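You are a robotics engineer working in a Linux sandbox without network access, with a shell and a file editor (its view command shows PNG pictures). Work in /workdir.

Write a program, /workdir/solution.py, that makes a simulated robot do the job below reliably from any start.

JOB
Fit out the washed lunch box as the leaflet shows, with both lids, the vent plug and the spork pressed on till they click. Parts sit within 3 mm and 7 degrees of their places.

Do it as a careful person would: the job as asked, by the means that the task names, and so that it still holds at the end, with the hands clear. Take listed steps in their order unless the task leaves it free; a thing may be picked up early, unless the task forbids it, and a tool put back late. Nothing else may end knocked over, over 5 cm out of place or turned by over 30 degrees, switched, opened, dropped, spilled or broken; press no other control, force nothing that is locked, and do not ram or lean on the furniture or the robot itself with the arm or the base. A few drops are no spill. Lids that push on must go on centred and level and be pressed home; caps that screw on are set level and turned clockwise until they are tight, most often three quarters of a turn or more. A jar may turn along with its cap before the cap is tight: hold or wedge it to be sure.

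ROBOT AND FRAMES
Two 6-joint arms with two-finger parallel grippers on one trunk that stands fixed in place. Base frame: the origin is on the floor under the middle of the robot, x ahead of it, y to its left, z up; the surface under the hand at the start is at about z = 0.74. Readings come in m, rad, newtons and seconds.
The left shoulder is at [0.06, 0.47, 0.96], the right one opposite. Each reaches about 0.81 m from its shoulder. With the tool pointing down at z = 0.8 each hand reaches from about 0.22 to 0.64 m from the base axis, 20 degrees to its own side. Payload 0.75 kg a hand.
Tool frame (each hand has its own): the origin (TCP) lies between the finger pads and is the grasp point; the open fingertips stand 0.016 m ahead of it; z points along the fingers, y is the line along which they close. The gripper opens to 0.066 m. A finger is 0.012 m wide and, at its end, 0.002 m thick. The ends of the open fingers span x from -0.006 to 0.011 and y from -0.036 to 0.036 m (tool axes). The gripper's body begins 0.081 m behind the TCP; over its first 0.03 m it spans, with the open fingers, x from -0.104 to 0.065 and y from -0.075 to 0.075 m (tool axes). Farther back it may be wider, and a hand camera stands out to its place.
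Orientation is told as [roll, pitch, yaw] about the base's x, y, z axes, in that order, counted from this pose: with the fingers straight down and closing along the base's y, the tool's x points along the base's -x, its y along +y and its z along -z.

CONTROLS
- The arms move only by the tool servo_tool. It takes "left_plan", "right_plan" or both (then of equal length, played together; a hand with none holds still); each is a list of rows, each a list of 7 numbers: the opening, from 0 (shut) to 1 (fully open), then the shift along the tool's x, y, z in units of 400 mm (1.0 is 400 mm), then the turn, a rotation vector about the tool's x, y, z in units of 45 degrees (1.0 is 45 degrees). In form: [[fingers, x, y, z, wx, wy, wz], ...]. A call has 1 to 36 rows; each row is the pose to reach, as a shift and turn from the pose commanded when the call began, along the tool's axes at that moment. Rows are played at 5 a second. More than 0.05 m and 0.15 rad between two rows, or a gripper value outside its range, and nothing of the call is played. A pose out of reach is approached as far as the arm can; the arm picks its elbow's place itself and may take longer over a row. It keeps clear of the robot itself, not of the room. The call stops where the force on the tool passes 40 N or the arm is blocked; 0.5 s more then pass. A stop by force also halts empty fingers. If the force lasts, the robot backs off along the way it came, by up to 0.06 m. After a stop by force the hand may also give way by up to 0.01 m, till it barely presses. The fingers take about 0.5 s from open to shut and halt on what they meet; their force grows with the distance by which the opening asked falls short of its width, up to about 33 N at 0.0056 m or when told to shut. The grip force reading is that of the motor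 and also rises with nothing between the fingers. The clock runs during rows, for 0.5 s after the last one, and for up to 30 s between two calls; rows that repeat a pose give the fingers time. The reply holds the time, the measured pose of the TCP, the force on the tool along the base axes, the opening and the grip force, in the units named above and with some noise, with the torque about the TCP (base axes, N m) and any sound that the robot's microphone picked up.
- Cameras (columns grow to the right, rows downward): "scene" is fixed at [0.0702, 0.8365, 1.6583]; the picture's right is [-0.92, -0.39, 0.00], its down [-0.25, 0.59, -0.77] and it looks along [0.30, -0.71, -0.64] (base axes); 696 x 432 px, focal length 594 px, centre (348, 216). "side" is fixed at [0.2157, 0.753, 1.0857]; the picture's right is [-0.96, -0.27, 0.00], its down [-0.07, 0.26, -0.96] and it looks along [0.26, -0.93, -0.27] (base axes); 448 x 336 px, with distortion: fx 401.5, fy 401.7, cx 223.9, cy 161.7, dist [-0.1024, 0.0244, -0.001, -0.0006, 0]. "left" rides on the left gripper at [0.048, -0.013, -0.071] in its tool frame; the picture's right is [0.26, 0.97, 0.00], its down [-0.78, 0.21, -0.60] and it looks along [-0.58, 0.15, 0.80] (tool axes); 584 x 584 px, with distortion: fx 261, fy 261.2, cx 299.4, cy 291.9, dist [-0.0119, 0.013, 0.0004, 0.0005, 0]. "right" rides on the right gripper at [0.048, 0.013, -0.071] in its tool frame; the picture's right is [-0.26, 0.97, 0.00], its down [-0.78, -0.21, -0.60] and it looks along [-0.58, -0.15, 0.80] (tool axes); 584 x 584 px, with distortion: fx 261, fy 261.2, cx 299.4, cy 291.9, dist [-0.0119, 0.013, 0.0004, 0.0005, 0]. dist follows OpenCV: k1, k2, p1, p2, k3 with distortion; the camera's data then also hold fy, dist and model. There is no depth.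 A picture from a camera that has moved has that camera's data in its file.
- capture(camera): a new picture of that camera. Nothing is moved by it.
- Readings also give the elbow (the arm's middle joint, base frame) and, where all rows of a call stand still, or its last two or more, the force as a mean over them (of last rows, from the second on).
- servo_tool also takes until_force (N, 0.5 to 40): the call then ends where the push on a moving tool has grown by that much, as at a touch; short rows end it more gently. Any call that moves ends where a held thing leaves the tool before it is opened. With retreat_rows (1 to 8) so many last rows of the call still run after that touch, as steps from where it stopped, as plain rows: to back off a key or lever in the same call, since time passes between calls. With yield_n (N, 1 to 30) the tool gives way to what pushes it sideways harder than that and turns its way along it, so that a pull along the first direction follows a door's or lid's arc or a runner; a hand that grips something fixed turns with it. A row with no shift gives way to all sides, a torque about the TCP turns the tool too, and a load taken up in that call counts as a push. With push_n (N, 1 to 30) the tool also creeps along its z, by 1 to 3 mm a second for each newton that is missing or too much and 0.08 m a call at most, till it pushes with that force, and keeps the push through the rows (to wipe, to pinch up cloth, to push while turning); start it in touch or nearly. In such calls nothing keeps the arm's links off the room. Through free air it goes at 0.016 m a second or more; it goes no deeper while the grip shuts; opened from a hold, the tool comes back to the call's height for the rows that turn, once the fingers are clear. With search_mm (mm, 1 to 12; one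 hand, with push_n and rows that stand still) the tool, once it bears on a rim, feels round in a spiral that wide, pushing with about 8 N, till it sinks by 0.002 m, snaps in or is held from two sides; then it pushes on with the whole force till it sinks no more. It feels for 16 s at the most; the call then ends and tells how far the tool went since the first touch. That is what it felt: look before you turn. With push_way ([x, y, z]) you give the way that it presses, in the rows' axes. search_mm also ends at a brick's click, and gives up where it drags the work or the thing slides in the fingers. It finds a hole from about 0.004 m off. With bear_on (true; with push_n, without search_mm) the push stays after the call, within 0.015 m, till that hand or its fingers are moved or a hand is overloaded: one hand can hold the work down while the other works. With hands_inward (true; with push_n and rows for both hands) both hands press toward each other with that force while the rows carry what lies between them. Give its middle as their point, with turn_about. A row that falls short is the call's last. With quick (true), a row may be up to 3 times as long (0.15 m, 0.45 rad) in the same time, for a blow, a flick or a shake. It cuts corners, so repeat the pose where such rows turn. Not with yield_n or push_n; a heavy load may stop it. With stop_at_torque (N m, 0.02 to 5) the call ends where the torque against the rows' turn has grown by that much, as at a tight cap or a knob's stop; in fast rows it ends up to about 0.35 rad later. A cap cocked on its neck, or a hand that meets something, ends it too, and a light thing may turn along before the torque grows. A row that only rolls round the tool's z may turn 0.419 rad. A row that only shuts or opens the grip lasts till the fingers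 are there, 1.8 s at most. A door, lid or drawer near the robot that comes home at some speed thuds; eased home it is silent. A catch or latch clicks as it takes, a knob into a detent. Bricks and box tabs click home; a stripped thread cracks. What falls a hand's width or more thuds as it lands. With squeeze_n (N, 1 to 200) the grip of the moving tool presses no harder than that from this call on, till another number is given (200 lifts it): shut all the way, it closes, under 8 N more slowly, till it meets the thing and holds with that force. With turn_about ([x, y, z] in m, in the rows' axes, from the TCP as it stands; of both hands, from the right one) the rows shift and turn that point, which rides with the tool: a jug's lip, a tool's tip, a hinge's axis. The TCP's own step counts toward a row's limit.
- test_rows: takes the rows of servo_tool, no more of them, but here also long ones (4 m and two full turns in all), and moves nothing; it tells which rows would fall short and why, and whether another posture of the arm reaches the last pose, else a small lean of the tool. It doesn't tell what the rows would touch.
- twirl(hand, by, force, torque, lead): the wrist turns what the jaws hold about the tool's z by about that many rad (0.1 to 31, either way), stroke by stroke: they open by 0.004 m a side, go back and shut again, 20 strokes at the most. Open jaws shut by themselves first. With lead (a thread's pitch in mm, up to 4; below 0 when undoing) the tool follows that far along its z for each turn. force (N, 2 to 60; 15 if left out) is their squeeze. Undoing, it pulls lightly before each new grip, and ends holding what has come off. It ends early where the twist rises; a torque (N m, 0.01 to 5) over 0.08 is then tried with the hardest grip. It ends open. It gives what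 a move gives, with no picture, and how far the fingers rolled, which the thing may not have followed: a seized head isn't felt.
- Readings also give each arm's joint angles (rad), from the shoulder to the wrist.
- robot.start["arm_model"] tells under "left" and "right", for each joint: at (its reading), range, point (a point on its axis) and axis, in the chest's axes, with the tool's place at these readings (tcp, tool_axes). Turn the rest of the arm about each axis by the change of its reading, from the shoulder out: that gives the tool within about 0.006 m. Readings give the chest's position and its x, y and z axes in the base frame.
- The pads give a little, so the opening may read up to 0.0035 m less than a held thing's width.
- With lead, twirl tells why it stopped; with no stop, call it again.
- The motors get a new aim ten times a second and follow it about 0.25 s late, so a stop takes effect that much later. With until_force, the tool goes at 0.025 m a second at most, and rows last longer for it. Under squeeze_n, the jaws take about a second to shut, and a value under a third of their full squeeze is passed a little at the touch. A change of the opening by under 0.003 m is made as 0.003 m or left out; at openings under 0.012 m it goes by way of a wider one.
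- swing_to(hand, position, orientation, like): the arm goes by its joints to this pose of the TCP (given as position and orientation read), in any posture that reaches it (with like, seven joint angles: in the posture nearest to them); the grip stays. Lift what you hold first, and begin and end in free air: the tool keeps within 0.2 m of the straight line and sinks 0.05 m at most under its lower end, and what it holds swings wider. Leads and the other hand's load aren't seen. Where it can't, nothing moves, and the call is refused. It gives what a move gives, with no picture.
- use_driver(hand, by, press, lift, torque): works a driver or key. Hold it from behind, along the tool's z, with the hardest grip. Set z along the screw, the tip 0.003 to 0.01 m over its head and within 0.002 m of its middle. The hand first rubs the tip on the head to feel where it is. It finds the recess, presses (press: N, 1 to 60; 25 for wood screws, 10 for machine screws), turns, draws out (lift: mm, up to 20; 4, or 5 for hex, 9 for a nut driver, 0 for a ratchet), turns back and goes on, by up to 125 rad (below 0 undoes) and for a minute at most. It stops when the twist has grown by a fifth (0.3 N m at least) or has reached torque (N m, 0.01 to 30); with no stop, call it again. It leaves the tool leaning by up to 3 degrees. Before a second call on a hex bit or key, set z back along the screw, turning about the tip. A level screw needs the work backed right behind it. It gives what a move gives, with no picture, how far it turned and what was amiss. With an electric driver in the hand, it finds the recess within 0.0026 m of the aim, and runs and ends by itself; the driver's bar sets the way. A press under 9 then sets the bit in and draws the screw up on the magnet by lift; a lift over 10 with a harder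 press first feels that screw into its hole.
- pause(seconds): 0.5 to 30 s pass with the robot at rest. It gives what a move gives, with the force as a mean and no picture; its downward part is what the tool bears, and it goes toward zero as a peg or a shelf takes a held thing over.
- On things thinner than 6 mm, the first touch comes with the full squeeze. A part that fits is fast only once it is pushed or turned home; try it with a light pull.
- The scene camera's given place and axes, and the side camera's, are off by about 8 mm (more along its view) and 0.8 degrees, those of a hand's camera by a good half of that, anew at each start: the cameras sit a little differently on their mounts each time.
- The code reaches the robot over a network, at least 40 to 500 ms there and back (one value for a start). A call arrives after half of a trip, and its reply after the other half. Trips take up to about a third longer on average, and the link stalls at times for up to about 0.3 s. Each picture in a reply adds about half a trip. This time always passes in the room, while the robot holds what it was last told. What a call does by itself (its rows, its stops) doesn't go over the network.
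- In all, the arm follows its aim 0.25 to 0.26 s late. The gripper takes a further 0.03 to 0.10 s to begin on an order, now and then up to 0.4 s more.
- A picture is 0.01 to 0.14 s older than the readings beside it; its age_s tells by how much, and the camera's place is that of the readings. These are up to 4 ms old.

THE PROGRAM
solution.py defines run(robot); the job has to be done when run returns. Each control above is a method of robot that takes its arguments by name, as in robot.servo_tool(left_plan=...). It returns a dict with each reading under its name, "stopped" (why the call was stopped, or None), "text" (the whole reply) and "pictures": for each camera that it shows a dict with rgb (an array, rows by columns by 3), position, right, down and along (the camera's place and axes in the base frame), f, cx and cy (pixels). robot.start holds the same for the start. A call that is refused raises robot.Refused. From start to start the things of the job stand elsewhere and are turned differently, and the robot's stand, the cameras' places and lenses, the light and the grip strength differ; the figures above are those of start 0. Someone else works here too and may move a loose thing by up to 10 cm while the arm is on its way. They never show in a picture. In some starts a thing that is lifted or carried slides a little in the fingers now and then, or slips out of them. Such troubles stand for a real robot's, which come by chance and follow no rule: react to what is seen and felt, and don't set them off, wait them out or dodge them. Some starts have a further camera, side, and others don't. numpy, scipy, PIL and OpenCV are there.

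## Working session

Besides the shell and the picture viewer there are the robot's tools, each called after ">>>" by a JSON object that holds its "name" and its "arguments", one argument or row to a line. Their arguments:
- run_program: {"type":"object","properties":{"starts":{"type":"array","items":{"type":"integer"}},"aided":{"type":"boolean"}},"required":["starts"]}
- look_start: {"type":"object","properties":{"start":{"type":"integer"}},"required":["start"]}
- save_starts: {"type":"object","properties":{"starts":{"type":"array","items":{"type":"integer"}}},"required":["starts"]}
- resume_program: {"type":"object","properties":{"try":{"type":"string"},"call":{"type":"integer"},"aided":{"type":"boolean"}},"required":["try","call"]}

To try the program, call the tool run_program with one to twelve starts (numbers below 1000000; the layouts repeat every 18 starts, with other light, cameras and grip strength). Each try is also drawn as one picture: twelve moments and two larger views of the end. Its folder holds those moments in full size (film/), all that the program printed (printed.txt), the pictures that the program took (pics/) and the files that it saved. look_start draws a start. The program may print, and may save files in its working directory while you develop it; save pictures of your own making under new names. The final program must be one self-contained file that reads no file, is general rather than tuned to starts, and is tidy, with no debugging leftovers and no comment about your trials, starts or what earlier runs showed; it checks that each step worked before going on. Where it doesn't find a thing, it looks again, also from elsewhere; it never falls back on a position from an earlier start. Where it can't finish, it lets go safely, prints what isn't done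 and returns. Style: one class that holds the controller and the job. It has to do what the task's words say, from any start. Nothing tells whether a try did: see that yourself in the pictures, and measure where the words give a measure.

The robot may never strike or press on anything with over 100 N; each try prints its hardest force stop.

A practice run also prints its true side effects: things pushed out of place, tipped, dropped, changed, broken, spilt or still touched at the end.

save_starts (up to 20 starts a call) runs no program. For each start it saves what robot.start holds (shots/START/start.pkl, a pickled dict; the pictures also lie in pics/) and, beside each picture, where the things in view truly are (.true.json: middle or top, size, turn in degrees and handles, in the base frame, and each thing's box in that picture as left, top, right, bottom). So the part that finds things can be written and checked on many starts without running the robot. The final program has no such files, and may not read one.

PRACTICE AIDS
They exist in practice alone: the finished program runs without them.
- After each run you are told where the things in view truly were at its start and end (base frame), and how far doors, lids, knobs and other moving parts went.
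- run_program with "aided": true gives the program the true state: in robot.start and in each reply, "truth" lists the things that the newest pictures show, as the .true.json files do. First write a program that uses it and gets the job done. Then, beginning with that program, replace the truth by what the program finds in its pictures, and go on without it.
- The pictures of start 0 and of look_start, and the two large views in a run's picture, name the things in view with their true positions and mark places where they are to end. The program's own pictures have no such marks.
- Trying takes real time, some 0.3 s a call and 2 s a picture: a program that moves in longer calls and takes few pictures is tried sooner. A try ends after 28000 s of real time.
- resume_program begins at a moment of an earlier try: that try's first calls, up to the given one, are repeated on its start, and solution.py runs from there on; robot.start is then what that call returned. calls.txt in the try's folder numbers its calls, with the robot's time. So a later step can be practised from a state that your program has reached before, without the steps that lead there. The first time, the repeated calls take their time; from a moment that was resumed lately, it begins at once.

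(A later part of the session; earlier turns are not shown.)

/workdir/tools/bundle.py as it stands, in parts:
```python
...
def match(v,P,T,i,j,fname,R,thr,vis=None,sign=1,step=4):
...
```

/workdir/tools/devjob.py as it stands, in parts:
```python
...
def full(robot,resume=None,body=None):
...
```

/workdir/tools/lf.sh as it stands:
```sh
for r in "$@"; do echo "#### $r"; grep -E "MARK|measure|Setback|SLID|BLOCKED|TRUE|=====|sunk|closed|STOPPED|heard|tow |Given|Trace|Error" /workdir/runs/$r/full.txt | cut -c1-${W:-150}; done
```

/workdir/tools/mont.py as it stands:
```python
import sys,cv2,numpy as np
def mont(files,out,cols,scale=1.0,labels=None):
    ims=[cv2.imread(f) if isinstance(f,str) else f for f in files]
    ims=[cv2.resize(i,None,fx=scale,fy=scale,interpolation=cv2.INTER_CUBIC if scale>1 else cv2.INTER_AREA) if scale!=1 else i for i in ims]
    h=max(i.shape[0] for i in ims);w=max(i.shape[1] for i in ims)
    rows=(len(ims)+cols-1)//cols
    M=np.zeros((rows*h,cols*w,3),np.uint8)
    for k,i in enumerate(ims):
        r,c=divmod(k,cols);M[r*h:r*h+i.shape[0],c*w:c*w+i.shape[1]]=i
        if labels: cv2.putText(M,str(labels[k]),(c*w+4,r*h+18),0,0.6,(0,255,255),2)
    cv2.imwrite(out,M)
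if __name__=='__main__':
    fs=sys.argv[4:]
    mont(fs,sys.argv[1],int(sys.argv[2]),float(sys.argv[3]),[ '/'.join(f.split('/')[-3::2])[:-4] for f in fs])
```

```bash
cd /workdir; W=150 sh tools/lf.sh 034_start17 | head -90; ls runs/*/log.pkl | wc -l; ls -la runs/*/log.pkl | tail -20
```

```text
#### 034_start17
MARK survey 51
[54] ===== aside pot lid left 0.7 [520. 300. 740.] 0.0 175.0
[66] closed 44.5 [ 0.2 -0.  -1.9] -0.32 32.3
[92] ===== aside plug right 0.09 [ 460. -320.  740.] 0.0 175.0
Setback: the plug does not lie as expected
[112] ===== aside plug left 0.0 [340. 320. 740.] 0.0 180.0
[126] closed 18.5 [-0.7  0.  -1.4] -0.14 33.3
[170] closed 2.3 [-0.5  0.   1.2] 0.15 33.0
MARK arrange 190
[193] ===== aside pot left 3.98 [340. 200. 740.] 0.0 150.0
[204] closed 37.2 [-0.3 -0.  -1.2] 0.32 33.2
[223] ===== pot left 0.88 0.0
[235] closed 36.9 [-0.1  0.   1.4] -0.2 32.9
[256] sunk 2.18 [ 0.4 -1.9  2.1  0.1 -0.2 -0.2]
[261] measure pot 149 0.93 149 0.93 [ 0.1 -1.   1.5 -0.   0.  -0.1] [0.1 0.1 0.2 0.2 0.2 1.5]
TRUE pot [ 49. -29.   4.] 114 tilt 0 [0.744, 0.784]
MARK pot 262
[264] ===== pot lid left 0.34 0.0
[275] closed 44.2 [-0.6 -0.  -1.3] -0.36 32.5
[296] sunk 0.98 [ 0.7 -0.6  0.9 -0.2 -0.1  0.1]
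[297] heard: snap
[303] measure pot lid 87 0.98 87 0.98 [-0.4 -0.4 -0.1 -0.  -0.   0.1] [0.1 0.1 0.5 0.2 0.2 1.4]
TRUE pot lid [ 48. -29.  36.] 62 tilt 0 [0.776, 0.788]
MARK pot lid 304
[306] ===== long divider left 5.73 15.0
[318] closed 8.1 [-0.1 -0.   1. ] -0.43 33.1
[342] sunk 42.94 [-0.4  1.6 42.9  0.5 -0.  -0. ]
[342] BLOCKED
[362] sunk 43.57 [-1.2  1.6 43.3  0.2  0.2  0. ]
[362] BLOCKED
[386] sunk 43.73 [-0.1  0.8 43.5  0.6  0.2  0. ]
[386] BLOCKED
[413] sunk 43.25 [ 0.1  1.2 43.2  0.1  0.1  0.1]
[413] BLOCKED
[442] sunk 43.85 [-0.4  2.2 43.5  0.5  0.3 -0.1]
[442] BLOCKED
[466] sunk 43.63 [-0.5  1.4 43.3  0.5  0.3 -0.1]
[466] BLOCKED
Setback: the long divider does not go into its place
[491] ===== long divider left 9.54 15.0
[501] closed 8.1 [0.4 0.  2.9] 0.0 32.8
[535] sunk 6.41 [ 0.8 -0.9  6.  -0.1  0.4 -0. ]
[540] measure long divider 91 0.57 91 0.57 [ 0.1  0.4  0.6 -0.2  0.1  0. ] [0.3 0.2 0.6 0.2 0.5 0.2]
TRUE long divider [11.   0.2  4. ] 90 tilt 0 [0.744, 0.792]
MARK long divider 541
[543] ===== short divider left 2.68 -5.0
[554] closed 2.1 [0.1 0.  0.2] -0.02 33.2
[589] sunk 13.53 [-0.   0.9 13.5  0.2  0.1 -0. ]
[594] measure short divider 113 0.77 113 0.77 [-0.7  0.1  0.5  0.4  0.   0.2] [0.3 0.3 0.5 0.3 0.4 0.2]
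TRUE short divider [49.   0.7  4. ] -179 tilt 0 [0.744, 0.792]
MARK short divider 595
[597] ===== ice pack left 1.56 0.0
[608] closed 41.1 [-0.3  0.  -0.3] -0.08 33.5
[612] grip ice pack 170 0.64 [-0.   0.3  1.4  0.   0.1  0. ] -0.75 SLID
[630] sunk 0.45 [-0.4 -0.7  0.1  0.4  0.1 -0.1]
[635] measure ice pack 165 0.95 165 0.95 [ 0.1  0.2  0.1 -0.1 -0.  -0. ] [0.1 0.1 0.3 0.2 0.2 0.1]
TRUE ice pack [-42.   -0.5   4. ] -180 tilt 0 [0.744, 0.766]
MARK ice pack 636
[639] ===== lid right 0.93 -15.0
[651] closed 13.3 [-1.3 -0.  -0.9] -0.4 32.9
[670] sunk 1.13 [-0.   0.4  0.9 -0.1  0.   0.1]
[671] heard: snap
[677] measure lid 577 0.89 577 0.89 [ 0.  -0.  -0.1 -0.   0.  -0. ] [0.1 0.1 0.1 0.1 0.1 0.1]
TRUE lid [ 0.  0. 54.] 0 tilt 0 [0.794, 0.828]
MARK lid 678
[689] ===== plug left 0.03 0.0
[700] closed 18.5 [-1.4 -0.   0.8] -0.68 33.3
[722] sunk 4.83 [ 2.1  1.   4.7  0.3 -0.6 -0.1]
[729] heard: snap
[735] measure plug 41 0.95 41 0.95 [ 0.4  0.4 -0.3 -0.   0.   0.4] [0.1 0.1 0.5 0.2 0.2 1.9]
TRUE plug [ 1.4 36.  10. ] -168 tilt 0 [0.804, 0.824]
MARK plug 736
[739] ===== spork right 2.5 15.0
[751] closed 11.7 [ 0.2 -0.  -0.2] -0.2 32.5
[773] sunk 3.34 [ 0.6 -0.7  2.1 -0.8 -1.  -0.2]
[779] heard: snap
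[785] measure spork 151 0.82 151 0.82 [ 0.1 -0.2  0.5 -0.  -0.1  0. ] [0.1 0.1 0.3 0.2 0.2 0.1]
TRUE spork [  0.6 -36.   10. ] 0 tilt 0 [0.804, 0.815]
MARK spork 786
19
-rw-r--r-- 1 agent agent 33094843 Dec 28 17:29 runs/004_start15/log.pkl
-rw-r--r-- 1 agent agent 32182966 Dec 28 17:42 runs/007_start11/log.pkl
-rw-r--r-- 1 agent agent 32180212 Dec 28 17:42 runs/007_start3/log.pkl
-rw-r--r-- 1 agent agent 32182041 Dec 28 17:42 runs/007_start4/log.pkl
-rw-r--r-- 1 agent agent   167666 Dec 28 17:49 runs/008_start0/log.pkl
-rw-r--r-- 1 agent agent   384497 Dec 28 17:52 runs/009_start0/log.pkl
-rw-r--r-- 1 agent agent 21798393 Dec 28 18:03 runs/010_start4/log.pkl
-rw-r--r-- 1 agent agent  3568606 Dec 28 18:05 runs/011_start4/log.pkl
-rw-r--r-- 1 agent agent 24593429 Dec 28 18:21 runs/012_start15/log.pkl
-rw-r--r-- 1 agent agent 36780235 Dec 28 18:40 runs/013_start15/log.pkl
-rw-r--r-- 1 agent agent 34371995 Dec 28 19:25 runs/014_start15/log.pkl
-rw-r--r-- 1 agent agent 27391799 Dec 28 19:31 runs/015_start15/log.pkl
-rw-r--r-- 1 agent agent 29636575 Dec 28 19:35 runs/016_start15/log.pkl
-rw-r--r-- 1 agent agent 31230665 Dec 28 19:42 runs/017_start15/log.pkl
-rw-r--r-- 1 agent agent 40750002 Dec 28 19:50 runs/018_start15/log.pkl
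-rw-r--r-- 1 agent agent 40074029 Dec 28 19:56 runs/019_start15/log.pkl
-rw-r--r-- 1 agent agent 36154656 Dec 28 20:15 runs/020_start1/log.pkl
-rw-r--r-- 1 agent agent 36055717 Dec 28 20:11 runs/020_start3/log.pkl
-rw-r--r-- 1 agent agent 24154022 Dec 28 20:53 runs/021_start6/log.pkl
```

View /workdir/runs/034_start17/film.png

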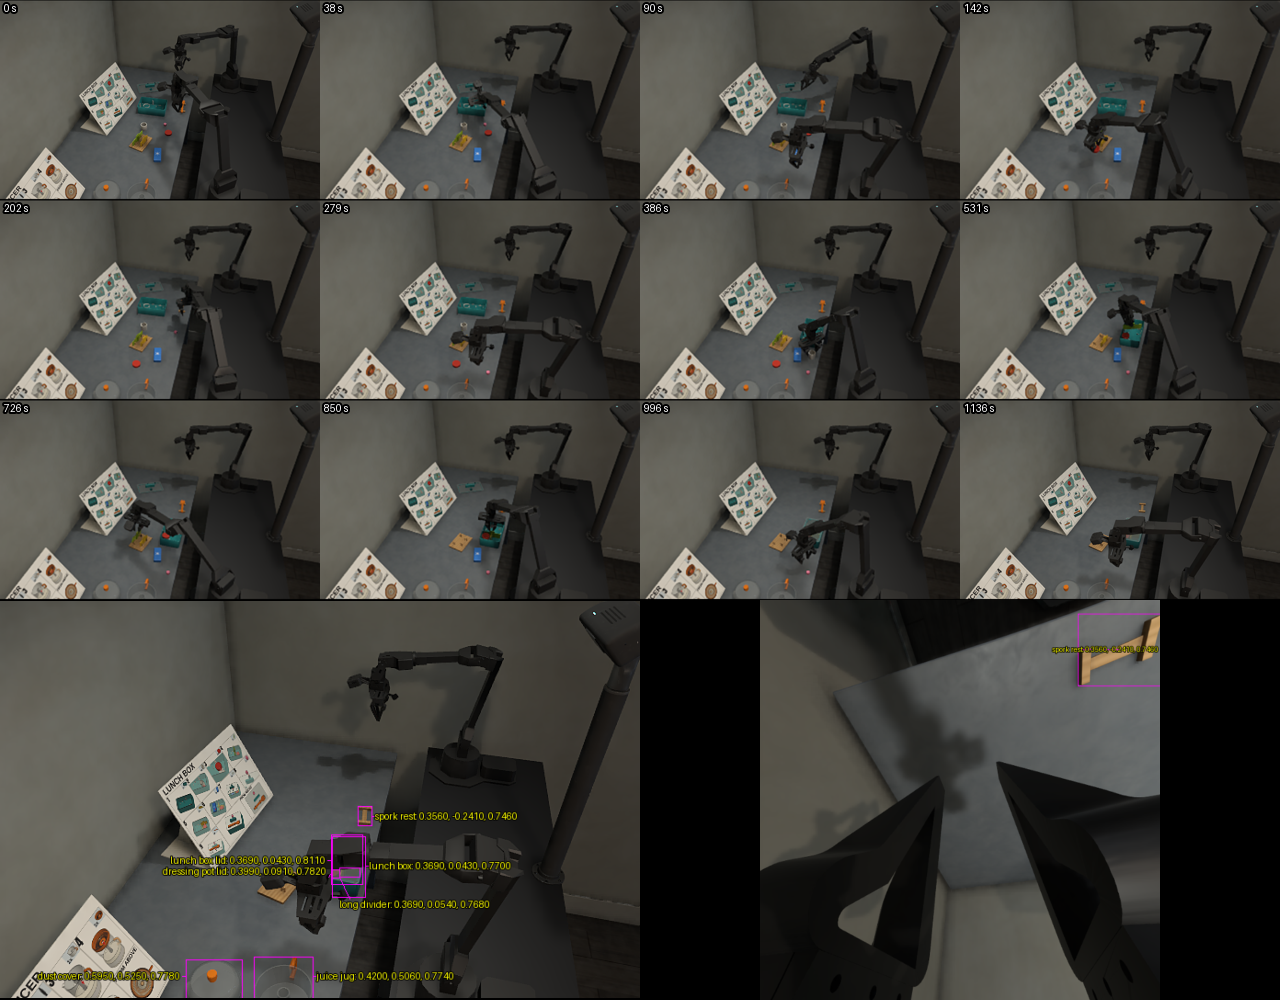

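```bash
cd /workdir; awk -F'[][]' '$2>=318 && $2<=392' runs/034_start17/full.txt | cut -c1-140 | head -120
```

```text
[318] closed 8.1 [-0.1 -0.   1. ] -0.43 33.1
[320]   other 108 0.72 [ 1.  -0.2 -1.3 -0.8 -0.2 -0. ]
[320] grip long divider 123 0.8 [ 0.3  0.3 -0.4 -1.9 -0.7 -0.6] -0.42 
[322]   other 98 0.63 [ 1.6 -0.4 -2.4  0.2 -2.1 -0.5]
[322] grip long divider 115 0.76 [ 0.3  0.2 -0.   0.4 -0.1 -1.3] -0.32 
[322] track box 260 0.99 [-0.3  0.4 -0.8  0.   0.1 -0.1] [0.1 0.1 0.2 0.1 0.2 0.1] 0.12 
[324]     down [ -0.2   0.  -17.2  -0.2  -0.1  -0.2] [-0.2, -0.1, 1.0]
[325]     down [ 0.  -0.6 -6.4 -0.3 -0.  -0.3] [0.6, -0.6, 1.5]
[326]     down [-0.3 -0.4 -2.9 -0.3 -0.  -0.3] [0.7, 0.4, 1.6]
[327]     down [ 0.1  0.1  0.   0.  -0.1  0.2] [-0.1, 0.6, 1.4]
[327]   lowered 4 [ 0.1  0.1  0.   0.  -0.1  0.2]
[328]   other 111 0.68 [-0.2 -0.3  1.5  0.1 -1.  -0.5]
[328] grip long divider 120 0.79 [ 0.6  0.2  0.1  0.3 -0.2 -1.2] -0.28 
[328] track box 134 0.99 [-0.1 -0.1  0.3 -0.   0.  -0. ] [0.1 0.2 0.2 0.2 0.2 0.1] 0.11 
[328] line up 64.0 [ 0.2  0.   0.3  0.  -0.1  0.1]
[328]   lowered 0 [ 0.2  0.   0.3  0.  -0.1  0.1]
[329]     down [ 0.5 -0.1 -6.9 -0.3 -0.3  0.2] [-1.3, 1.4, 1.2]
[330]     down [ 0.   0.1 -2.9  0.1  0.   0.1] [0.4, -1.3, 1.2]
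[331]     down [-0.6  0.2  2.4 -0.   0.  -0. ] [1.4, -0.6, 1.2]
[331]   lowered 3 [-0.6  0.2  2.4 -0.   0.  -0. ]
[332] grip long divider 126 0.81 [ 0.5  0.2  0.1  0.3 -0.2 -1.3] -0.31 
[332] track box 86 0.98 [ 0.2  0.1  0.1  0.  -0.  -0.1] [0.5 0.2 0.4 0.2 0.3 0.2] 0.1 
[334] grip long divider 128 0.82 [ 0.2  0.2  0.   0.4 -0.2 -1.3] -0.47 
[334] track box 96 0.98 [-0.1  0.1 -0.4 -0.2 -0.  -0. ] [0.5 0.3 0.6 0.2 0.3 0.2] 0.1 
[338]   lowered 4 [-0.5  0.1  0.5  0.1 -0.1  0.2]
[339]     down [ -0.9   1.7 -18.4   0.4   0.3   0.1] [0.9, -1.2, 1.3]
[340]     down [ -0.2   0.8 -14.5   0.2   0.1   0. ] [0.4, 0.3, 1.0]
[341]     down [ -0.    0.7 -13.3   0.2  -0.    0.2] [0.8, 1.4, 5.6]
[342]     down [ -0.3   1.6 -12.9   0.5  -0.    0. ] [-0.9, 1.3, 8.0]
[342] sunk 42.94 [-0.4  1.6 42.9  0.5 -0.  -0. ]
[342] BLOCKED
[345]     down [-0.3  0.  -6.7 -0.1  0.1  0. ] [0.5, -0.5, 0.7]
[346]     down [-0.8  0.3 -4.  -0.1  0.1 -0. ] [0.5, -0.9, 0.8]
[347]     down [-1.   0.5 -1.1  0.   0.3 -0.2] [0.3, -0.3, 0.7]
[348]   lowered 4 [-0.9  0.3 -0.9 -0.1  0.2 -0.1]
[349]   other 135 0.78 [ 1.4 -0.4 -6.   0.1 -9.1 -0.4]
[349] grip long divider 115 0.77 [ 0.2  0.2  0.   0.3 -0.2 -1.2] -0.33 
[349] track box 135 0.99 [-1.   0.1 -0.   0.2 -0.   0. ] [0.1 0.2 0.2 0.2 0.2 0. ] 0.04 
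[349] line up 64.0 [-1.  -0.6 -0.9 -0.1  0.4 -0.1]
[351]   lowered 2 [-1.  -0.5 -1.2 -0.1  0.4 -0.1]
[352]     down [ -1.2   1.2 -11.    0.2   0.3  -0.3] [0.6, 0.6, 0.6]
[353]     down [-0.9  0.5 -5.2  0.2  0.3 -0.2] [-0.4, 0.4, 1.0]
[354]     down [ 0.2 -0.2 -0.6 -0.2 -0.1 -0.1] [-1.1, 1.5, 0.8]
[354]   lowered 3 [ 0.2 -0.2 -0.6 -0.2 -0.1 -0.1]
[355]   other 114 0.71 [ 2.4 -0.6 -6.3  0.2 -2.2 -0.6]
[355] grip long divider 121 0.78 [ 0.5  0.1  0.1  0.2 -0.1 -1.2] -0.23 
[355] track box 91 0.98 [-0.3 -0.1  0.1  0.  -0.1 -0. ] [0.4 0.2 0.4 0.2 0.3 0.1] 0.09 
[357]   other 122 0.74 [ 2.3 -0.6 -6.1  0.2 -2.1 -0.6]
[357] grip long divider 125 0.79 [ 0.2  0.2  0.   0.4 -0.2 -1.2] -0.49 
[357] track box 94 0.98 [ 0.2 -0.1 -0.  -0.2  0.  -0.1] [0.5 0.3 0.6 0.2 0.3 0.2] 0.11 
[358]   lowered 1 [-0.3 -0.3  1.3 -0.1 -0.   0.2]
[359]     down [ -1.6   1.5 -17.8   0.2   0.3   0.1] [0.1, 0.1, 1.2]
[360]     down [ -1.4   1.4 -16.    0.2   0.3   0.1] [0.6, -0.4, 1.0]
[361]     down [ -1.4   1.4 -13.8   0.2   0.3  -0. ] [0.8, -0.6, 6.4]
[362]     down [ -1.1   1.7 -13.3   0.2   0.2  -0. ] [-1.6, 2.6, 8.3]
[362] sunk 43.57 [-1.2  1.6 43.3  0.2  0.2  0. ]
[362] BLOCKED
[365]     down [-0.6  0.9 -6.6  0.4  0.3  0. ] [-1.4, 1.3, 0.3]
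[366]     down [-0.3  0.5 -2.8  0.1  0.1  0.1] [-0.2, 0.6, 0.1]
[367]     down [-0.8  1.1 -0.8  0.2  0.1  0. ] [0.0, 0.1, 2.1]
[370]   lowered 6 [-0.7  1.  -0.5  0.2  0.1 -0.1]
[371]   other 132 0.75 [  1.7  -0.5  -6.3   0.  -13.8  -0.2]
[371] grip long divider 121 0.79 [ 0.7  0.1  0.1  0.3 -0.2 -1.3] -0.28 
[371] track box 133 0.99 [-0.2 -0.1  0.   0.1  0.   0.2] [0.1 0.2 0.2 0.2 0.2 0.1] 0.1 
[371] line up 64.0 [-0.6  0.8 -0.5  0.2  0.2  0.1]
[371]   lowered 0 [-0.6  0.8 -0.5  0.2  0.2  0.1]
[372]     down [-0.3 -0.3 -8.   0.   0.1 -0. ] [-2.5, 1.8, 0.2]
[373]     down [-0.3 -0.2 -5.5 -0.1  0.   0. ] [-0.7, 1.2, 0.5]
[374]     down [-1.1  0.5 -3.6  0.1  0.3  0. ] [0.7, -0.4, 1.4]
[375]     down [-0.8  0.2 -0.5  0.1  0.3 -0.1] [0.6, -0.3, 0.5]
[375]   lowered 4 [-0.8  0.2 -0.5  0.1  0.3 -0.1]
[376] grip long divider 127 0.84 [ 0.6  0.2  0.1  0.4 -0.2 -1.3] -0.41 
[376] track box 86 0.98 [ 0.1  0.1  0.2 -0.  -0.  -0. ] [0.5 0.2 0.4 0.2 0.3 0.2] 0.14 
[378] grip long divider 126 0.82 [ 0.3  0.2  0.1  0.5 -0.2 -1.3] -0.57 
[378] track box 96 0.98 [ 0.1 -0.1 -0.3 -0.1 -0.  -0.1] [0.6 0.3 0.6 0.2 0.3 0.2] 0.08 
[381]   lowered 3 [ 0.  -0.  -0.3  0.2 -0.   0. ]
[382]     down [ -0.5   1.3 -19.6   0.5   0.4  -0.1] [-0.2, 0.1, 0.7]
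[383]     down [ -0.1   0.8 -16.5   0.4   0.4  -0.2] [0.4, -0.4, 0.7]
[384]     down [  0.    0.6 -13.5   0.6   0.3  -0.1] [-2.0, 2.4, 5.1]
[385]     down [  0.    0.6 -13.5   0.6   0.3  -0.1] [-1.9, 3.4, 8.5]
[386]     down [ -0.    0.8 -13.5   0.6   0.2  -0. ] [-2.6, 4.9, 13.2]
[386] sunk 43.73 [-0.1  0.8 43.5  0.6  0.2  0. ]
[386] BLOCKED
[389]     down [-0.3 -0.7 -3.9 -0.1 -0.1 -0.2] [-2.5, 2.3, 0.7]
[390]     down [-0.6 -0.6 -1.5 -0.1 -0.1 -0.3] [-1.3, 0.5, 1.5]
[390]   lowered 2 [-0.6 -0.6 -1.5 -0.1 -0.1 -0.3]
[391]   other 130 0.76 [ 1.8 -0.5 -6.   0.1 -9.5 -0.4]
[391] grip long divider 120 0.79 [ 0.4  0.2  0.1  0.4 -0.2 -1.3] -0.36 
[391] track box 123 0.98 [-0.1  0.4  0.4  0.1  0.   0. ] [0.1 0.2 0.2 0.2 0.2 0. ] 0.09 
[391] line up 64.0 [-1.  -0.6 -1.1 -0.1  0.  -0.3]
```

```bash
cd /workdir; awk -F'[][]' '$2>=501 && $2<=540' runs/034_start17/full.txt | cut -c1-140 | head -60; for s in 4 6 10 11 15; do echo $s; grep -E "BLOCKED|SLID|Setback|STOPPED|SHORT" runs/034_start$s/full.txt | cut -c1-100; done
```

```text
[501] closed 8.1 [0.4 0.  2.9] 0.0 32.8
[503] grip long divider 137 0.91 [ 0.4 -0.2  0.4  0.7 -0.1 -0.2] 0.0 
[505]   other 115 0.77 [-0.1  0.1  0.3 -0.   0.9  0. ]
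[505] grip long divider 116 0.77 [-0.   0.  -0.1 -0.1  0.2  0. ] -0.07 
[505] track box 244 0.99 [-0.3  0.1 -0.1 -0.   0.2 -0.1] [0.1 0.1 0.2 0.1 0.2 0.1] 0.12 
[507]     down [ -1.4   1.4 -24.4   0.7   0.3  -0.1] [1.1, 0.7, 1.8]
[508]     down [-1.2  0.9 -8.7  0.5  0.3 -0.3] [0.5, -0.7, 2.2]
[509]     down [-1.   0.7 -5.7  0.5  0.3 -0.3] [0.6, -1.5, 0.4]
[510]     down [-2.1  0.4 -1.6  0.4  0.5 -0. ] [0.4, -0.8, 1.3]
[513]   lowered 7 [ 0.5 -1.  -1.8  0.1  0.   0.1]
[514]   other 97 0.64 [-0.9  0.1  3.1 -0.2  0.7  0.1]
[514] grip long divider 92 0.61 [-0.1 -0.2  0.1 -0.5 -0.1  0.2] -0.44 
[514] track box 96 0.98 [ 0.2  0.1 -0.1 -0.1 -0.1 -0.2] [0.3 0.2 0.3 0.2 0.3 0.1] 0.07 
[514] line up 64.0 [ 0.5 -0.8 -1.8  0.3 -0.1 -0. ]
[514]   lowered 0 [ 0.5 -0.8 -1.8  0.3 -0.1 -0. ]
[515]     down [ -1.    0.8 -10.8   0.6   0.3  -0.3] [0.3, -0.5, 0.9]
[516]     down [-1.5  1.2 -6.8  0.6  0.3 -0.4] [-0.2, 0.1, 0.9]
[517]     down [-0.6  0.7 -3.3  0.5  0.2  0. ] [1.0, -0.7, 1.3]
[518]     down [-0.2  0.1 -0.1  0.5  0.2  0.1] [0.0, -0.3, 2.0]
[518]   lowered 4 [-0.2  0.1 -0.1  0.5  0.2  0.1]
[519]   other 91 0.61 [ 0.4 -0.4 -3.2 -0.1 -0.7  0.2]
[519] grip long divider 87 0.58 [ 0.  -0.1  0.1 -0.5  0.   0.1] -0.44 
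[519] track box 83 0.98 [ 0.3  0.1 -0.1 -0.1 -0.  -0.1] [0.6 0.3 0.6 0.2 0.3 0.2] 0.11 
[521]   other 99 0.65 [-0.3 -0.1  2.2 -0.1  0.4  0.1]
[521] grip long divider 93 0.61 [ 0.  -0.3  0.2 -0.2 -0.1  0.2] -0.31 
[521] track box 98 0.98 [-0.1  0.  -0.1  0.   0.   0.1] [0.6 0.3 0.6 0.2 0.3 0.2] 0.05 
[525]   lowered 4 [-0.2  0.6  0.5  0.2  0.1  0. ]
[526]     down [ -0.8   2.2 -18.6   0.7   0.4   0. ] [-0.3, -0.8, 1.4]
[527]     down [ -0.5   1.4 -14.9   0.6   0.4  -0.1] [0.7, -1.5, 1.1]
[528]     down [ 0.2  0.5 -8.6  0.5  0.4 -0.1] [0.4, 0.6, 1.3]
[529]     down [-0.2  0.7 -3.7  0.6  0.5 -0.2] [0.4, -1.6, 0.8]
[530]     down [ 0.2  0.1  1.5  0.4  0.4 -0.1] [-1.2, 1.6, 0.6]
[530]   lowered 5 [ 0.2  0.1  1.5  0.4  0.4 -0.1]
[531]     down [ -0.4   0.6 -14.8   0.4   0.4  -0.2] [-0.9, 0.5, 0.4]
[532]     down [-1.   0.1 -9.8  0.3  0.6  0. ] [-0.4, -0.4, 1.4]
[533]     down [-1.   0.5 -5.6  0.4  0.7 -0.1] [1.5, -1.1, 0.4]
[534]     down [-0.2  0.3 -2.3  0.4  0.7  0. ] [0.6, -1.0, 1.4]
[535]     down [ 0.8 -0.9  3.  -0.1  0.4  0. ] [-2.1, 3.2, 0.9]
[535]   lowered 5 [ 0.8 -0.9  3.  -0.1  0.4  0. ]
[535] sunk 6.41 [ 0.8 -0.9  6.  -0.1  0.4 -0. ]
[538] snaps 0
[540] track box 165 0.99 [ 1.2  0.3 -0.1  0.  -0.   0.3] [0.2 0.4 0.7 0.3 0.2 0.1] -0.0 
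[540] measure long divider 91 0.57 91 0.57 [ 0.1  0.4  0.6 -0.2  0.1  0. ] [0.3 0.2 0.6 0.2 0.5 0.2]
4
[294] grip ice pack 137 0.5 [-0.5  0.8  0.1  0.2  0.2 -0.5] -0.43 SLID
6
[486] grip spork 134 0.71 [ 0.5  0.1  1.   0.4 -1.5  0.5] -0.42 SLID
10
11
15
[97] grip box 49 0.41 [-0.9  0.2 -0.  -0.2 -0.3  0.5] -0.14 SLID
[455] BLOCKED
[500] grip spork 89 0.57 [ 1.2  0.8  0.4  0.1 -0.3 -0.6] -0.31 SLID
[520] grip spork 79 0.5 [ 0.  -0.1 -0.2 -0.1  0.2 -0.1] 0.54 SLID
```

```bash
cd /workdir; cat > tools/g1.py <<'E'
import re,glob,sys,numpy as np
np.set_printoptions(precision=1,suppress=True,linewidth=200)
name=sys.argv[1]
for f in sorted(glob.glob('/workdir/runs/0[2-9]*/full.txt')):
    L=open(f).read().splitlines();cur=None;G=[]
    for l in L:
        if 'closed' in l: cur=[];G.append(cur)
        m=re.match(r'\[(\d+)\] grip '+name+r' (\d+) ([\d.]+) \[(.*?)\]',l)
        if m and cur is not None: cur.append((int(m[2]),float(m[3]),np.array(m[4].split(),float),'SLID' in l))
        if 'BLOCKED' in l and cur: cur.append(None)
    for g in G:
        b=sum(x is None for x in g);g=[x for x in g if x]
        if len(g)>1: print(f.split('/')[-2],g[0][0],g[0][1],g[0][2],'|',np.median([x[2] for x in g[1:5]],0),np.mean([x[1] for x in g[1:5]]).round(2),'slid' if any(x[3] for x in g) else '','B'*b)
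E
python tools/g1.py "long divider"; echo; python tools/g1.py "short divider"
```

```text
020_start0 74 0.89 [ 0.4  0.6  1.1 -1.5 -3.5 -0.8] | [-0.1  0.1  0.1 -0.2 -0.2 -0.1] 0.8 slid 
021_start0 107 0.91 [ 1.4  0.4  0.4 -1.2 -0.7 -0.5] | [-0.1  0.   0.   0.   0.  -0.1] 0.96  
021_start1 110 0.93 [ 1.1  0.3 -0.1  0.5  0.  -0.3] | [ 0.1  0.2 -0.1 -0.2  0.  -0.1] 0.7 slid BBBBBBBBBBBBBBBBBBBBBBBBBBBBBB
021_start2 121 0.98 [-0.   0.3  0.7  0.2  0.3 -0.4] | [ 0.   0.1  0.2 -0.1  0.  -0.1] 0.67  
021_start5 82 0.94 [-2.2 -0.5  1.   0.1 -0.9  0.5] | [ 0.   0.   0.1  0.1 -0.1  0. ] 0.76  BB
021_start8 100 0.83 [-1.5  0.8  0.7  0.3 -0.1 -1. ] | [-0.1  0.   0.  -0.4  0.   0.2] 0.64  
022_start10 102 0.92 [-0.2  0.3 -0.2  0.8  0.  -0.5] | [ 0.1 -0.2  0.1 -0.1  0.   0.3] 0.7  
022_start2 119 0.98 [-0.   0.2  0.6  0.1  0.3 -0.2] | [-0.1  0.   0.1 -0.1 -0.1  0.1] 0.66  
027_start1 116 0.92 [-0.  -0.1 -0.2 -0.1  0.2 -0.1] | [ 0.1  0.2 -0.3 -0.3  0.2 -0.3] 0.67  
027_start3 118 0.97 [-0.2 -0.1 -0.3 -0.8 -0.1 -0.1] | [-0.5 -0.1  0.2  0.2 -0.1 -0.3] 0.68  
027_start4 118 0.97 [ 0.5 -0.  -0.2  0.1 -0.1  0.1] | [ 0.1  0.   0.   0.   0.  -0.1] 0.8  
027_start7 95 0.88 [-0.1  0.3  0.   0.2 -0.1  0.2] | [ 0.   0.  -0.2 -0.2 -0.1 -0.3] 0.75  
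027_start8 106 0.83 [ 0.2  0.4  0.   0.5 -0.  -0.6] | [ 0.   0.  -0.1 -0.2  0.   0.3] 0.64  
027_start9 91 0.93 [-0.2  0.   0.4 -0.   0.  -0. ] | [ 0.   0.   0.2  0.1  0.1 -0.2] 0.72  
028_start11 105 0.92 [ 0.1  0.3  0.5  0.1  0.2 -0.5] | [ 0.1  0.   0.2 -0.4 -0.2  0. ] 0.76 slid B
028_start12 93 0.92 [-0.2  0.2  0.3  0.   0.2 -0.2] | [ 0.2  0.  -0.2  0.  -0.1 -0.1] 0.88  
028_start13 109 0.95 [-0.2  0.3  0.2 -0.1 -0.  -0.4] | [ 0.   0.   0.  -0.1 -0.1  0.2] 0.79  
028_start14 119 0.92 [-0.1  0.2 -0.6  0.3 -0.  -0.1] | [ 0.   0.  -0.2 -0.2 -0.1  0.1] 0.89  
028_start15 93 0.91 [-1.   0.3 -0.1  0.6  0.1  0. ] | [ 0.5 -0.2  0.5 -0.9  0.1 -0.7] 0.75  
028_start16 111 0.95 [-0.2  0.4  1.  -0.2  0.1  0.2] | [ 0.  -0.1 -0.1  0.1 -0.1 -0.2] 0.76  
034_start10 97 0.9 [-0.1  0.4 -0.1  0.2  0.3 -0.7] | [ 0.2 -0.1  0.1  0.   0.1 -0.2] 0.55  
034_start11 110 0.94 [ 0.  -0.   0.1  0.6 -0.3  0.3] | [ 0.1  0.1  0.  -0.2  0.  -0.3] 0.68  
034_start15 97 0.91 [-0.1  0.4 -0.3  0.4 -0.2  0. ] | [ 0.1 -0.1  0.1  0.   0.2  0.1] 0.82  
034_start17 123 0.8 [ 0.3  0.3 -0.4 -1.9 -0.7 -0.6] | [ 0.4  0.2  0.1  0.3 -0.2 -1.3] 0.8  BBBBBB
034_start17 137 0.91 [ 0.4 -0.2  0.4  0.7 -0.1 -0.2] | [ 0.  -0.2  0.1 -0.3 -0.1  0.2] 0.64  
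034_start4 116 0.97 [-0.   0.1  0.1 -0.1  0.1 -0. ] | [-0.1  0.1 -0.2  0.4 -0.1 -0.1] 0.62  
034_start6 125 0.92 [-0.2  0.4 -0.2  0.5  0.4 -0.1] | [ 0.2 -0.2  0.8 -0.8 -0.8 -0.2] 0.82  

020_start0 85 0.92 [-0.  -0.1 -0.1 -0.5 -0.7 -0. ] | [ 0.   0.1 -0.1  0.1  0.1  0. ] 0.6  
021_start0 81 0.86 [-0.1 -0.1  0.1 -0.6 -0.5 -0. ] | [ 0.   0.1  0.   0.2  0.1 -0.1] 0.63  
021_start2 88 0.88 [ 0.3  0.  -0.  -0.3 -0.2  0. ] | [ 0.  -0.1 -0.1  0.2  0.1  0.1] 0.73  
021_start5 73 0.9 [ 0.4 -0.1 -0.6  0.5  0.1  0.2] | [-0.1  0.1  0.  -0.1 -0.1  0.1] 0.87  
021_start8 69 0.92 [ 2.3  0.6 -0.5 -0.4  0.5 -0.2] | [0.  0.  0.  0.1 0.  0.1] 0.94  
022_start10 73 0.94 [ 0.1  0.1 -0.1  0.3 -0.1 -0.1] | [ 0.1 -0.1 -0.1  0.   0.2  0.2] 0.91  
022_start2 105 0.95 [ 0.3 -0.  -0.2 -0.5 -1.2  0.5] | [ 0.   0.  -0.1  0.2 -0.1 -0.1] 0.86  
027_start1 73 0.95 [ 0.1 -0.2  0.   0.1 -0.6 -0.1] | [ 0.1  0.   0.  -0.2  0.   0. ] 0.85  
027_start3 73 0.92 [-0.1 -0.1 -0.2  0.1  0.  -0.1] | [ 0.1  0.1  0.  -0.2 -0.2  0. ] 0.84  
027_start4 83 0.93 [-0.  -0.1 -0.5  0.1 -0.   0. ] | [ 0.1  0.  -0.1 -0.2  0.2  0.2] 0.87  
027_start7 83 0.9 [ 0.5  0.  -0.1 -0.3 -0.1  0.2] | [ 0.   0.2  0.   0.3 -0.1 -0.2] 0.71  
027_start8 64 0.91 [-0.3  0.3 -0.4  0.1  0.3 -0.1] | [ 0.4 -0.1  0.   0.1  0.1  0.2] 0.94  
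027_start9 67 0.96 [-0.4 -0.3  0.  -0.  -0.7 -0.1] | [ 1.  -0.3  0.1 -0.2  0.  -0.1] 0.89  
028_start11 71 0.95 [-0.  -0.  -0.   0.1 -0.6  0.1] | [ 0.1  0.1 -0.1 -0.1  0.1  0.1] 0.95  
028_start12 69 0.93 [ 0.3  0.1  0.3  0.2 -0.2 -0.1] | [ 0.1  0.1  0.  -0.1  0.   0.1] 0.95  
028_start13 75 0.94 [ 0.3  0.1  0.1 -0.6 -0.4  0.2] | [0.  0.  0.  0.2 0.  0. ] 0.63  
028_start14 85 0.9 [-0.1  0.2 -1.2  0.3  0.  -0.2] | [ 0.1  0.  -0.1 -0.2  0.   0.2] 0.67  
028_start15 66 0.86 [-0.2  1.8 -1.2  0.6  0.2  0.2] | [-0.1  0.1 -0.1  0.   0.   0.2] 0.61  BBB
028_start16 82 0.94 [ 0.3 -0.  -0.1  0.1 -0.7  0.1] | [ 0.9 -0.4  0.2  0.3 -0.2 -0.1] 0.7  
034_start10 72 0.94 [ 0.   0.  -0.2 -0.1  0.2 -0.3] | [ 0.2 -0.1  0.   0.1 -0.1  0.4] 0.92  
034_start11 81 0.89 [-0.2 -0.1 -0.1  0.2 -0.2 -0. ] | [ 0.1  0.   0.  -0.1  0.   0.1] 0.64  
034_start15 69 0.95 [-0.7  0.2 -0.1 -0.2 -0.2  0.1] | [ 0.4 -0.3  0.1  0.1  0.  -0.2] 0.67  
034_start17 80 0.91 [ 0.2 -0.2 -0.2 -0.  -0.1 -0. ] | [ 0.2  0.1  0.  -0.1  0.   0. ] 0.65  
034_start4 87 0.96 [ 0.2 -0.1 -0.5  0.2 -0.1 -0. ] | [-0.1 -0.3  0.3 -0.2 -0.3 -0.1] 0.88  
034_start6 88 0.95 [ 0.4  0.1 -0.6  0.2 -0.3 -0.1] | [ 0.1  0.  -0.1 -0.3  0.2  0. ] 0.91  
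```

```bash
cd /workdir; for f in runs/0[2-9]*/full.txt; do grep -B3 -E "left the tool|has slipped" $f | grep -E "left the tool|slipped|=====|grip|closed" | cut -c1-130 | sed "s|^|$(echo $f | cut -d/ -f2) |"; done | head -70; ls runs/0[2-9]*/full.txt | wc -l; cat tools/off.py | head -40; cat tools/ed.py; cat tools/show.py
```

```text
020_start1 [67] STOPPED stopped in row 3 (left hand): the held thing left the tool; the commanded pose is now the measured one
021_start2 stopped in row 16 (right hand): the held thing left the tool; the commanded pose is now the measured one
021_start2 [512] STOPPED stopped in row 16 (right hand): the held thing left the tool; the commanded pose is now the measured one
021_start5 [229] closed 8.0 [-0.  -0.  -0.4] -0.29 32.5
021_start5 [231] grip long divider 90 0.92 [ 0.4  0.1 -0.6  0.2  0.   0.1] 0.06 
021_start5 [232] STOPPED stopped in row 5 (left hand): the held thing left the tool; the commanded pose is now the measured one
027_start3 [405] closed 13.2 [ 0.4 -0.  -0.2] 0.2 33.0
027_start3 [407] grip lid 402 0.88 [-0.3 -0.1  0.   0.1  0.1 -0.2] -0.3 
027_start3 stopped in row 6 (right hand): the held thing left the tool; the commanded pose is now the measured one
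027_start3 [408] STOPPED stopped in row 6 (right hand): the held thing left the tool; the commanded pose is now the measured one
027_start4 [62] closed 2.3 [ 0.2 -0.  -1.4] 0.18 32.9
027_start4 [64] grip box 134 0.94 [-0.2 -0.  -0.3 -0.7  0.   0.1] 0.47 
027_start4 [65] STOPPED stopped in row 5 (right hand): the held thing left the tool; the commanded pose is now the measured one
027_start4 [311] closed 41.3 [ 0.6  0.  -0. ] 0.27 32.8
027_start4 [313] grip ice pack 243 0.91 [ 0.4 -0.1  0.   0.4 -0.2  0.1] -0.44 
027_start4 stopped in row 7 (left hand): the held thing left the tool; the commanded pose is now the measured one
027_start4 [314] STOPPED stopped in row 7 (left hand): the held thing left the tool; the commanded pose is now the measured one
028_start11 [529] closed 18.6 [-1.5  0.  -0.4] -0.56 33.6
028_start11 [531] grip plug 37 0.84 [-0.2 -0.1  0.3 -0.   0.3  0. ] -0.12 
028_start11 [532] STOPPED stopped in row 5 (right hand): the held thing left the tool; the commanded pose is now the measured one
028_start11 [619] ===== plug right 0.25 -10.0
028_start11 stopped in row 9 (right hand): the held thing left the tool; the commanded pose is now the measured one
028_start11 [621] STOPPED stopped in row 9 (right hand): the held thing left the tool; the commanded pose is now the measured one
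028_start15 [283] closed 2.0 [-0.6  0.  -1.6] -0.06 32.5
028_start15 [284] STOPPED stopped in row 5 (left hand): the held thing left the tool; the commanded pose is now the measured one
49
import sys,pickle,glob,time,importlib
sys.path.insert(0,'/workdir/tools')
from job import *
from mont import mont
np.set_printoptions(precision=2,suppress=True,linewidth=200)
TN={'box':'lunch box','pot':'dressing pot','pot lid':'dressing pot lid','lid':'lunch box lid','plug':'vent plug','rack':'peg rack','rest':'spork rest'}
def tpose(truth,name):
    t=next((t for t in truth if t['name']==TN.get(name,name)),None)
    return None if t is None else level(*t['centre'][:2],t['foot_top_z'][0],t['yaw']*DEG)
def old(run):
    D=pickle.load(open(glob.glob(f'/workdir/runs/{run}*')[0]+'/log.pkl','rb'))
    return LunchBoxJob(SimpleNamespace(start=D['start'])),D['log']
def oldview(J,e): return J.view_of(e['cam'],e['pic'],e['read'][e['cam']+'_width'])
def pic(J,v,things=(),fits=(),sc=1.5,crop=None,gain=None,fingers=False):
    g=gain or min(2.2,200/np.percentile(v.image,97))
    im=cv2.resize(np.clip(v.image[...,::-1]*g,0,255).astype(np.uint8),None,fx=sc,fy=sc,interpolation=cv2.INTER_CUBIC)
    def dot(p,c,r=.8):
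        if np.isfinite(p).all(): cv2.circle(im,tuple(int(x) for x in ((p+.5)*sc-.5)*16),int(16*r),c,-1,cv2.LINE_AA,4)
    for n,pose in things:
        for pc in (SHAPES[n].pieces if isinstance(n,str) else n):
            for p in J.outline(v,pc.points,inv(J.camera(v))@pose)[1][::2]: dot(p,(255,0,255),.6)
    for f in fits:
        for p,a in zip(f.edges,f.agrees): dot(p,(0,255,0) if a else (0,0,255),.6)
    if fingers: cv2.drawContours(im,cv2.findContours(cv2.resize(v.fingers,None,fx=sc,fy=sc),0,1)[0],-1,(0,255,255),1)
    if crop: im=im[max(0,int(crop[1]*sc)):int(crop[3]*sc),max(0,int(crop[0]*sc)):int(crop[2]*sc)]
    return im
def ss(s): return np.r_[s[:3]/MM,s[3:]/DEG]
def calib_old(run,h,idx,truthcal=True):
    J,L=old(run);J.calibrate_camera([oldview(J,L[i]) for i in idx][:3])
    for rep in range(2):
        J.sightings=[]
        for i in idx:
            v=oldview(J,L[i]);f=J.search(v,'box',tpose(L[i]['truth'],'box'),.04,spread=LOOSE);J.note_box(v,f);J.calibrate()
    return J,L
def ortho(J,views,poses,o,u,w,ur,wr,res=6,gain=1.5,grid=10):
    a=np.arange(ur[0],ur[1],1/res)+.5/res;b=np.arange(wr[1],wr[0],-1/res)-.5/res
    X=(np.array(o,float)+a[None,:,None]*np.array(u,float)+b[:,None,None]*np.array(w,float))/1000;st=[]
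    for v,P in zip(views,poses):
        uv=J.project(v,apply(inv(J.camera(v))@P,X));im=J.sample(v.image,uv)[...,::-1].copy()
        im[~((uv>0).all(-1)&(uv<583).all(-1)&(J.sample(v.fingers,uv)==0))]=np.nan;st.append(im)
import re,os
os.chdir('/workdir/src')
def sub(f,a,b,n=1):
    f=f if f.endswith(".py") else f+".py"
    s=open(f).read();assert s.count(a)>=1,(f,a);open(f,'w').write(s.replace(a,b) if n==0 else s.replace(a,b,n))
def fn(f,name,new):
    f=f if f.endswith(".py") else f+".py"
    s=open(f).read();m=re.search(r'(    @staticmethod\n)?    def %s\(.*?(?=\n    (?:@staticmethod\n    )?def |\n    # ----|\Z)'%name,s,re.S);assert m,name
    open(f,'w').write(s[:m.start()]+new.strip('\n')+'\n'+s[m.end():] if new else s[:m.start()]+s[m.end()+1:])
"""show.py RUN call[:name,name] ... : pictures with fits redone"""
from devjob import *
D=load(sys.argv[1]);ims=[];sc=float(sys.argv[2])
for a in sys.argv[3:]:
    i,_,names=a.partition(':');i=str(min(k+1 for k in shots(D) if k+1>=int(i)));J,v,tr=viewat(D,int(i)-1);fits=[];J.robot=SimpleNamespace(calls=[0]*int(i))
    f0=J.fit_pieces
    for a in J.arms.values(): a.in_view=getattr(a,"in_view",50)
    def spy(*a,**k): fits.append(f0(*a,**k));return fits[-1]
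    J.fit_pieces=spy;keep=[]
    for n in filter(None,names.replace('_',' ').split(',')):
        fits.clear();J.check_grip(v) if n=='g' else J.track(v,n);keep.append(max(fits,key=lambda f:f.count))
    im=pic(J,v,fits=keep,sc=sc,crop=(0,0,584,500));cv2.putText(im,i,(4,20),0,.7,(0,255,255),2);ims.append(im)
mont(ims,'../view/a.png',3 if len(ims)!=4 else 2)
```

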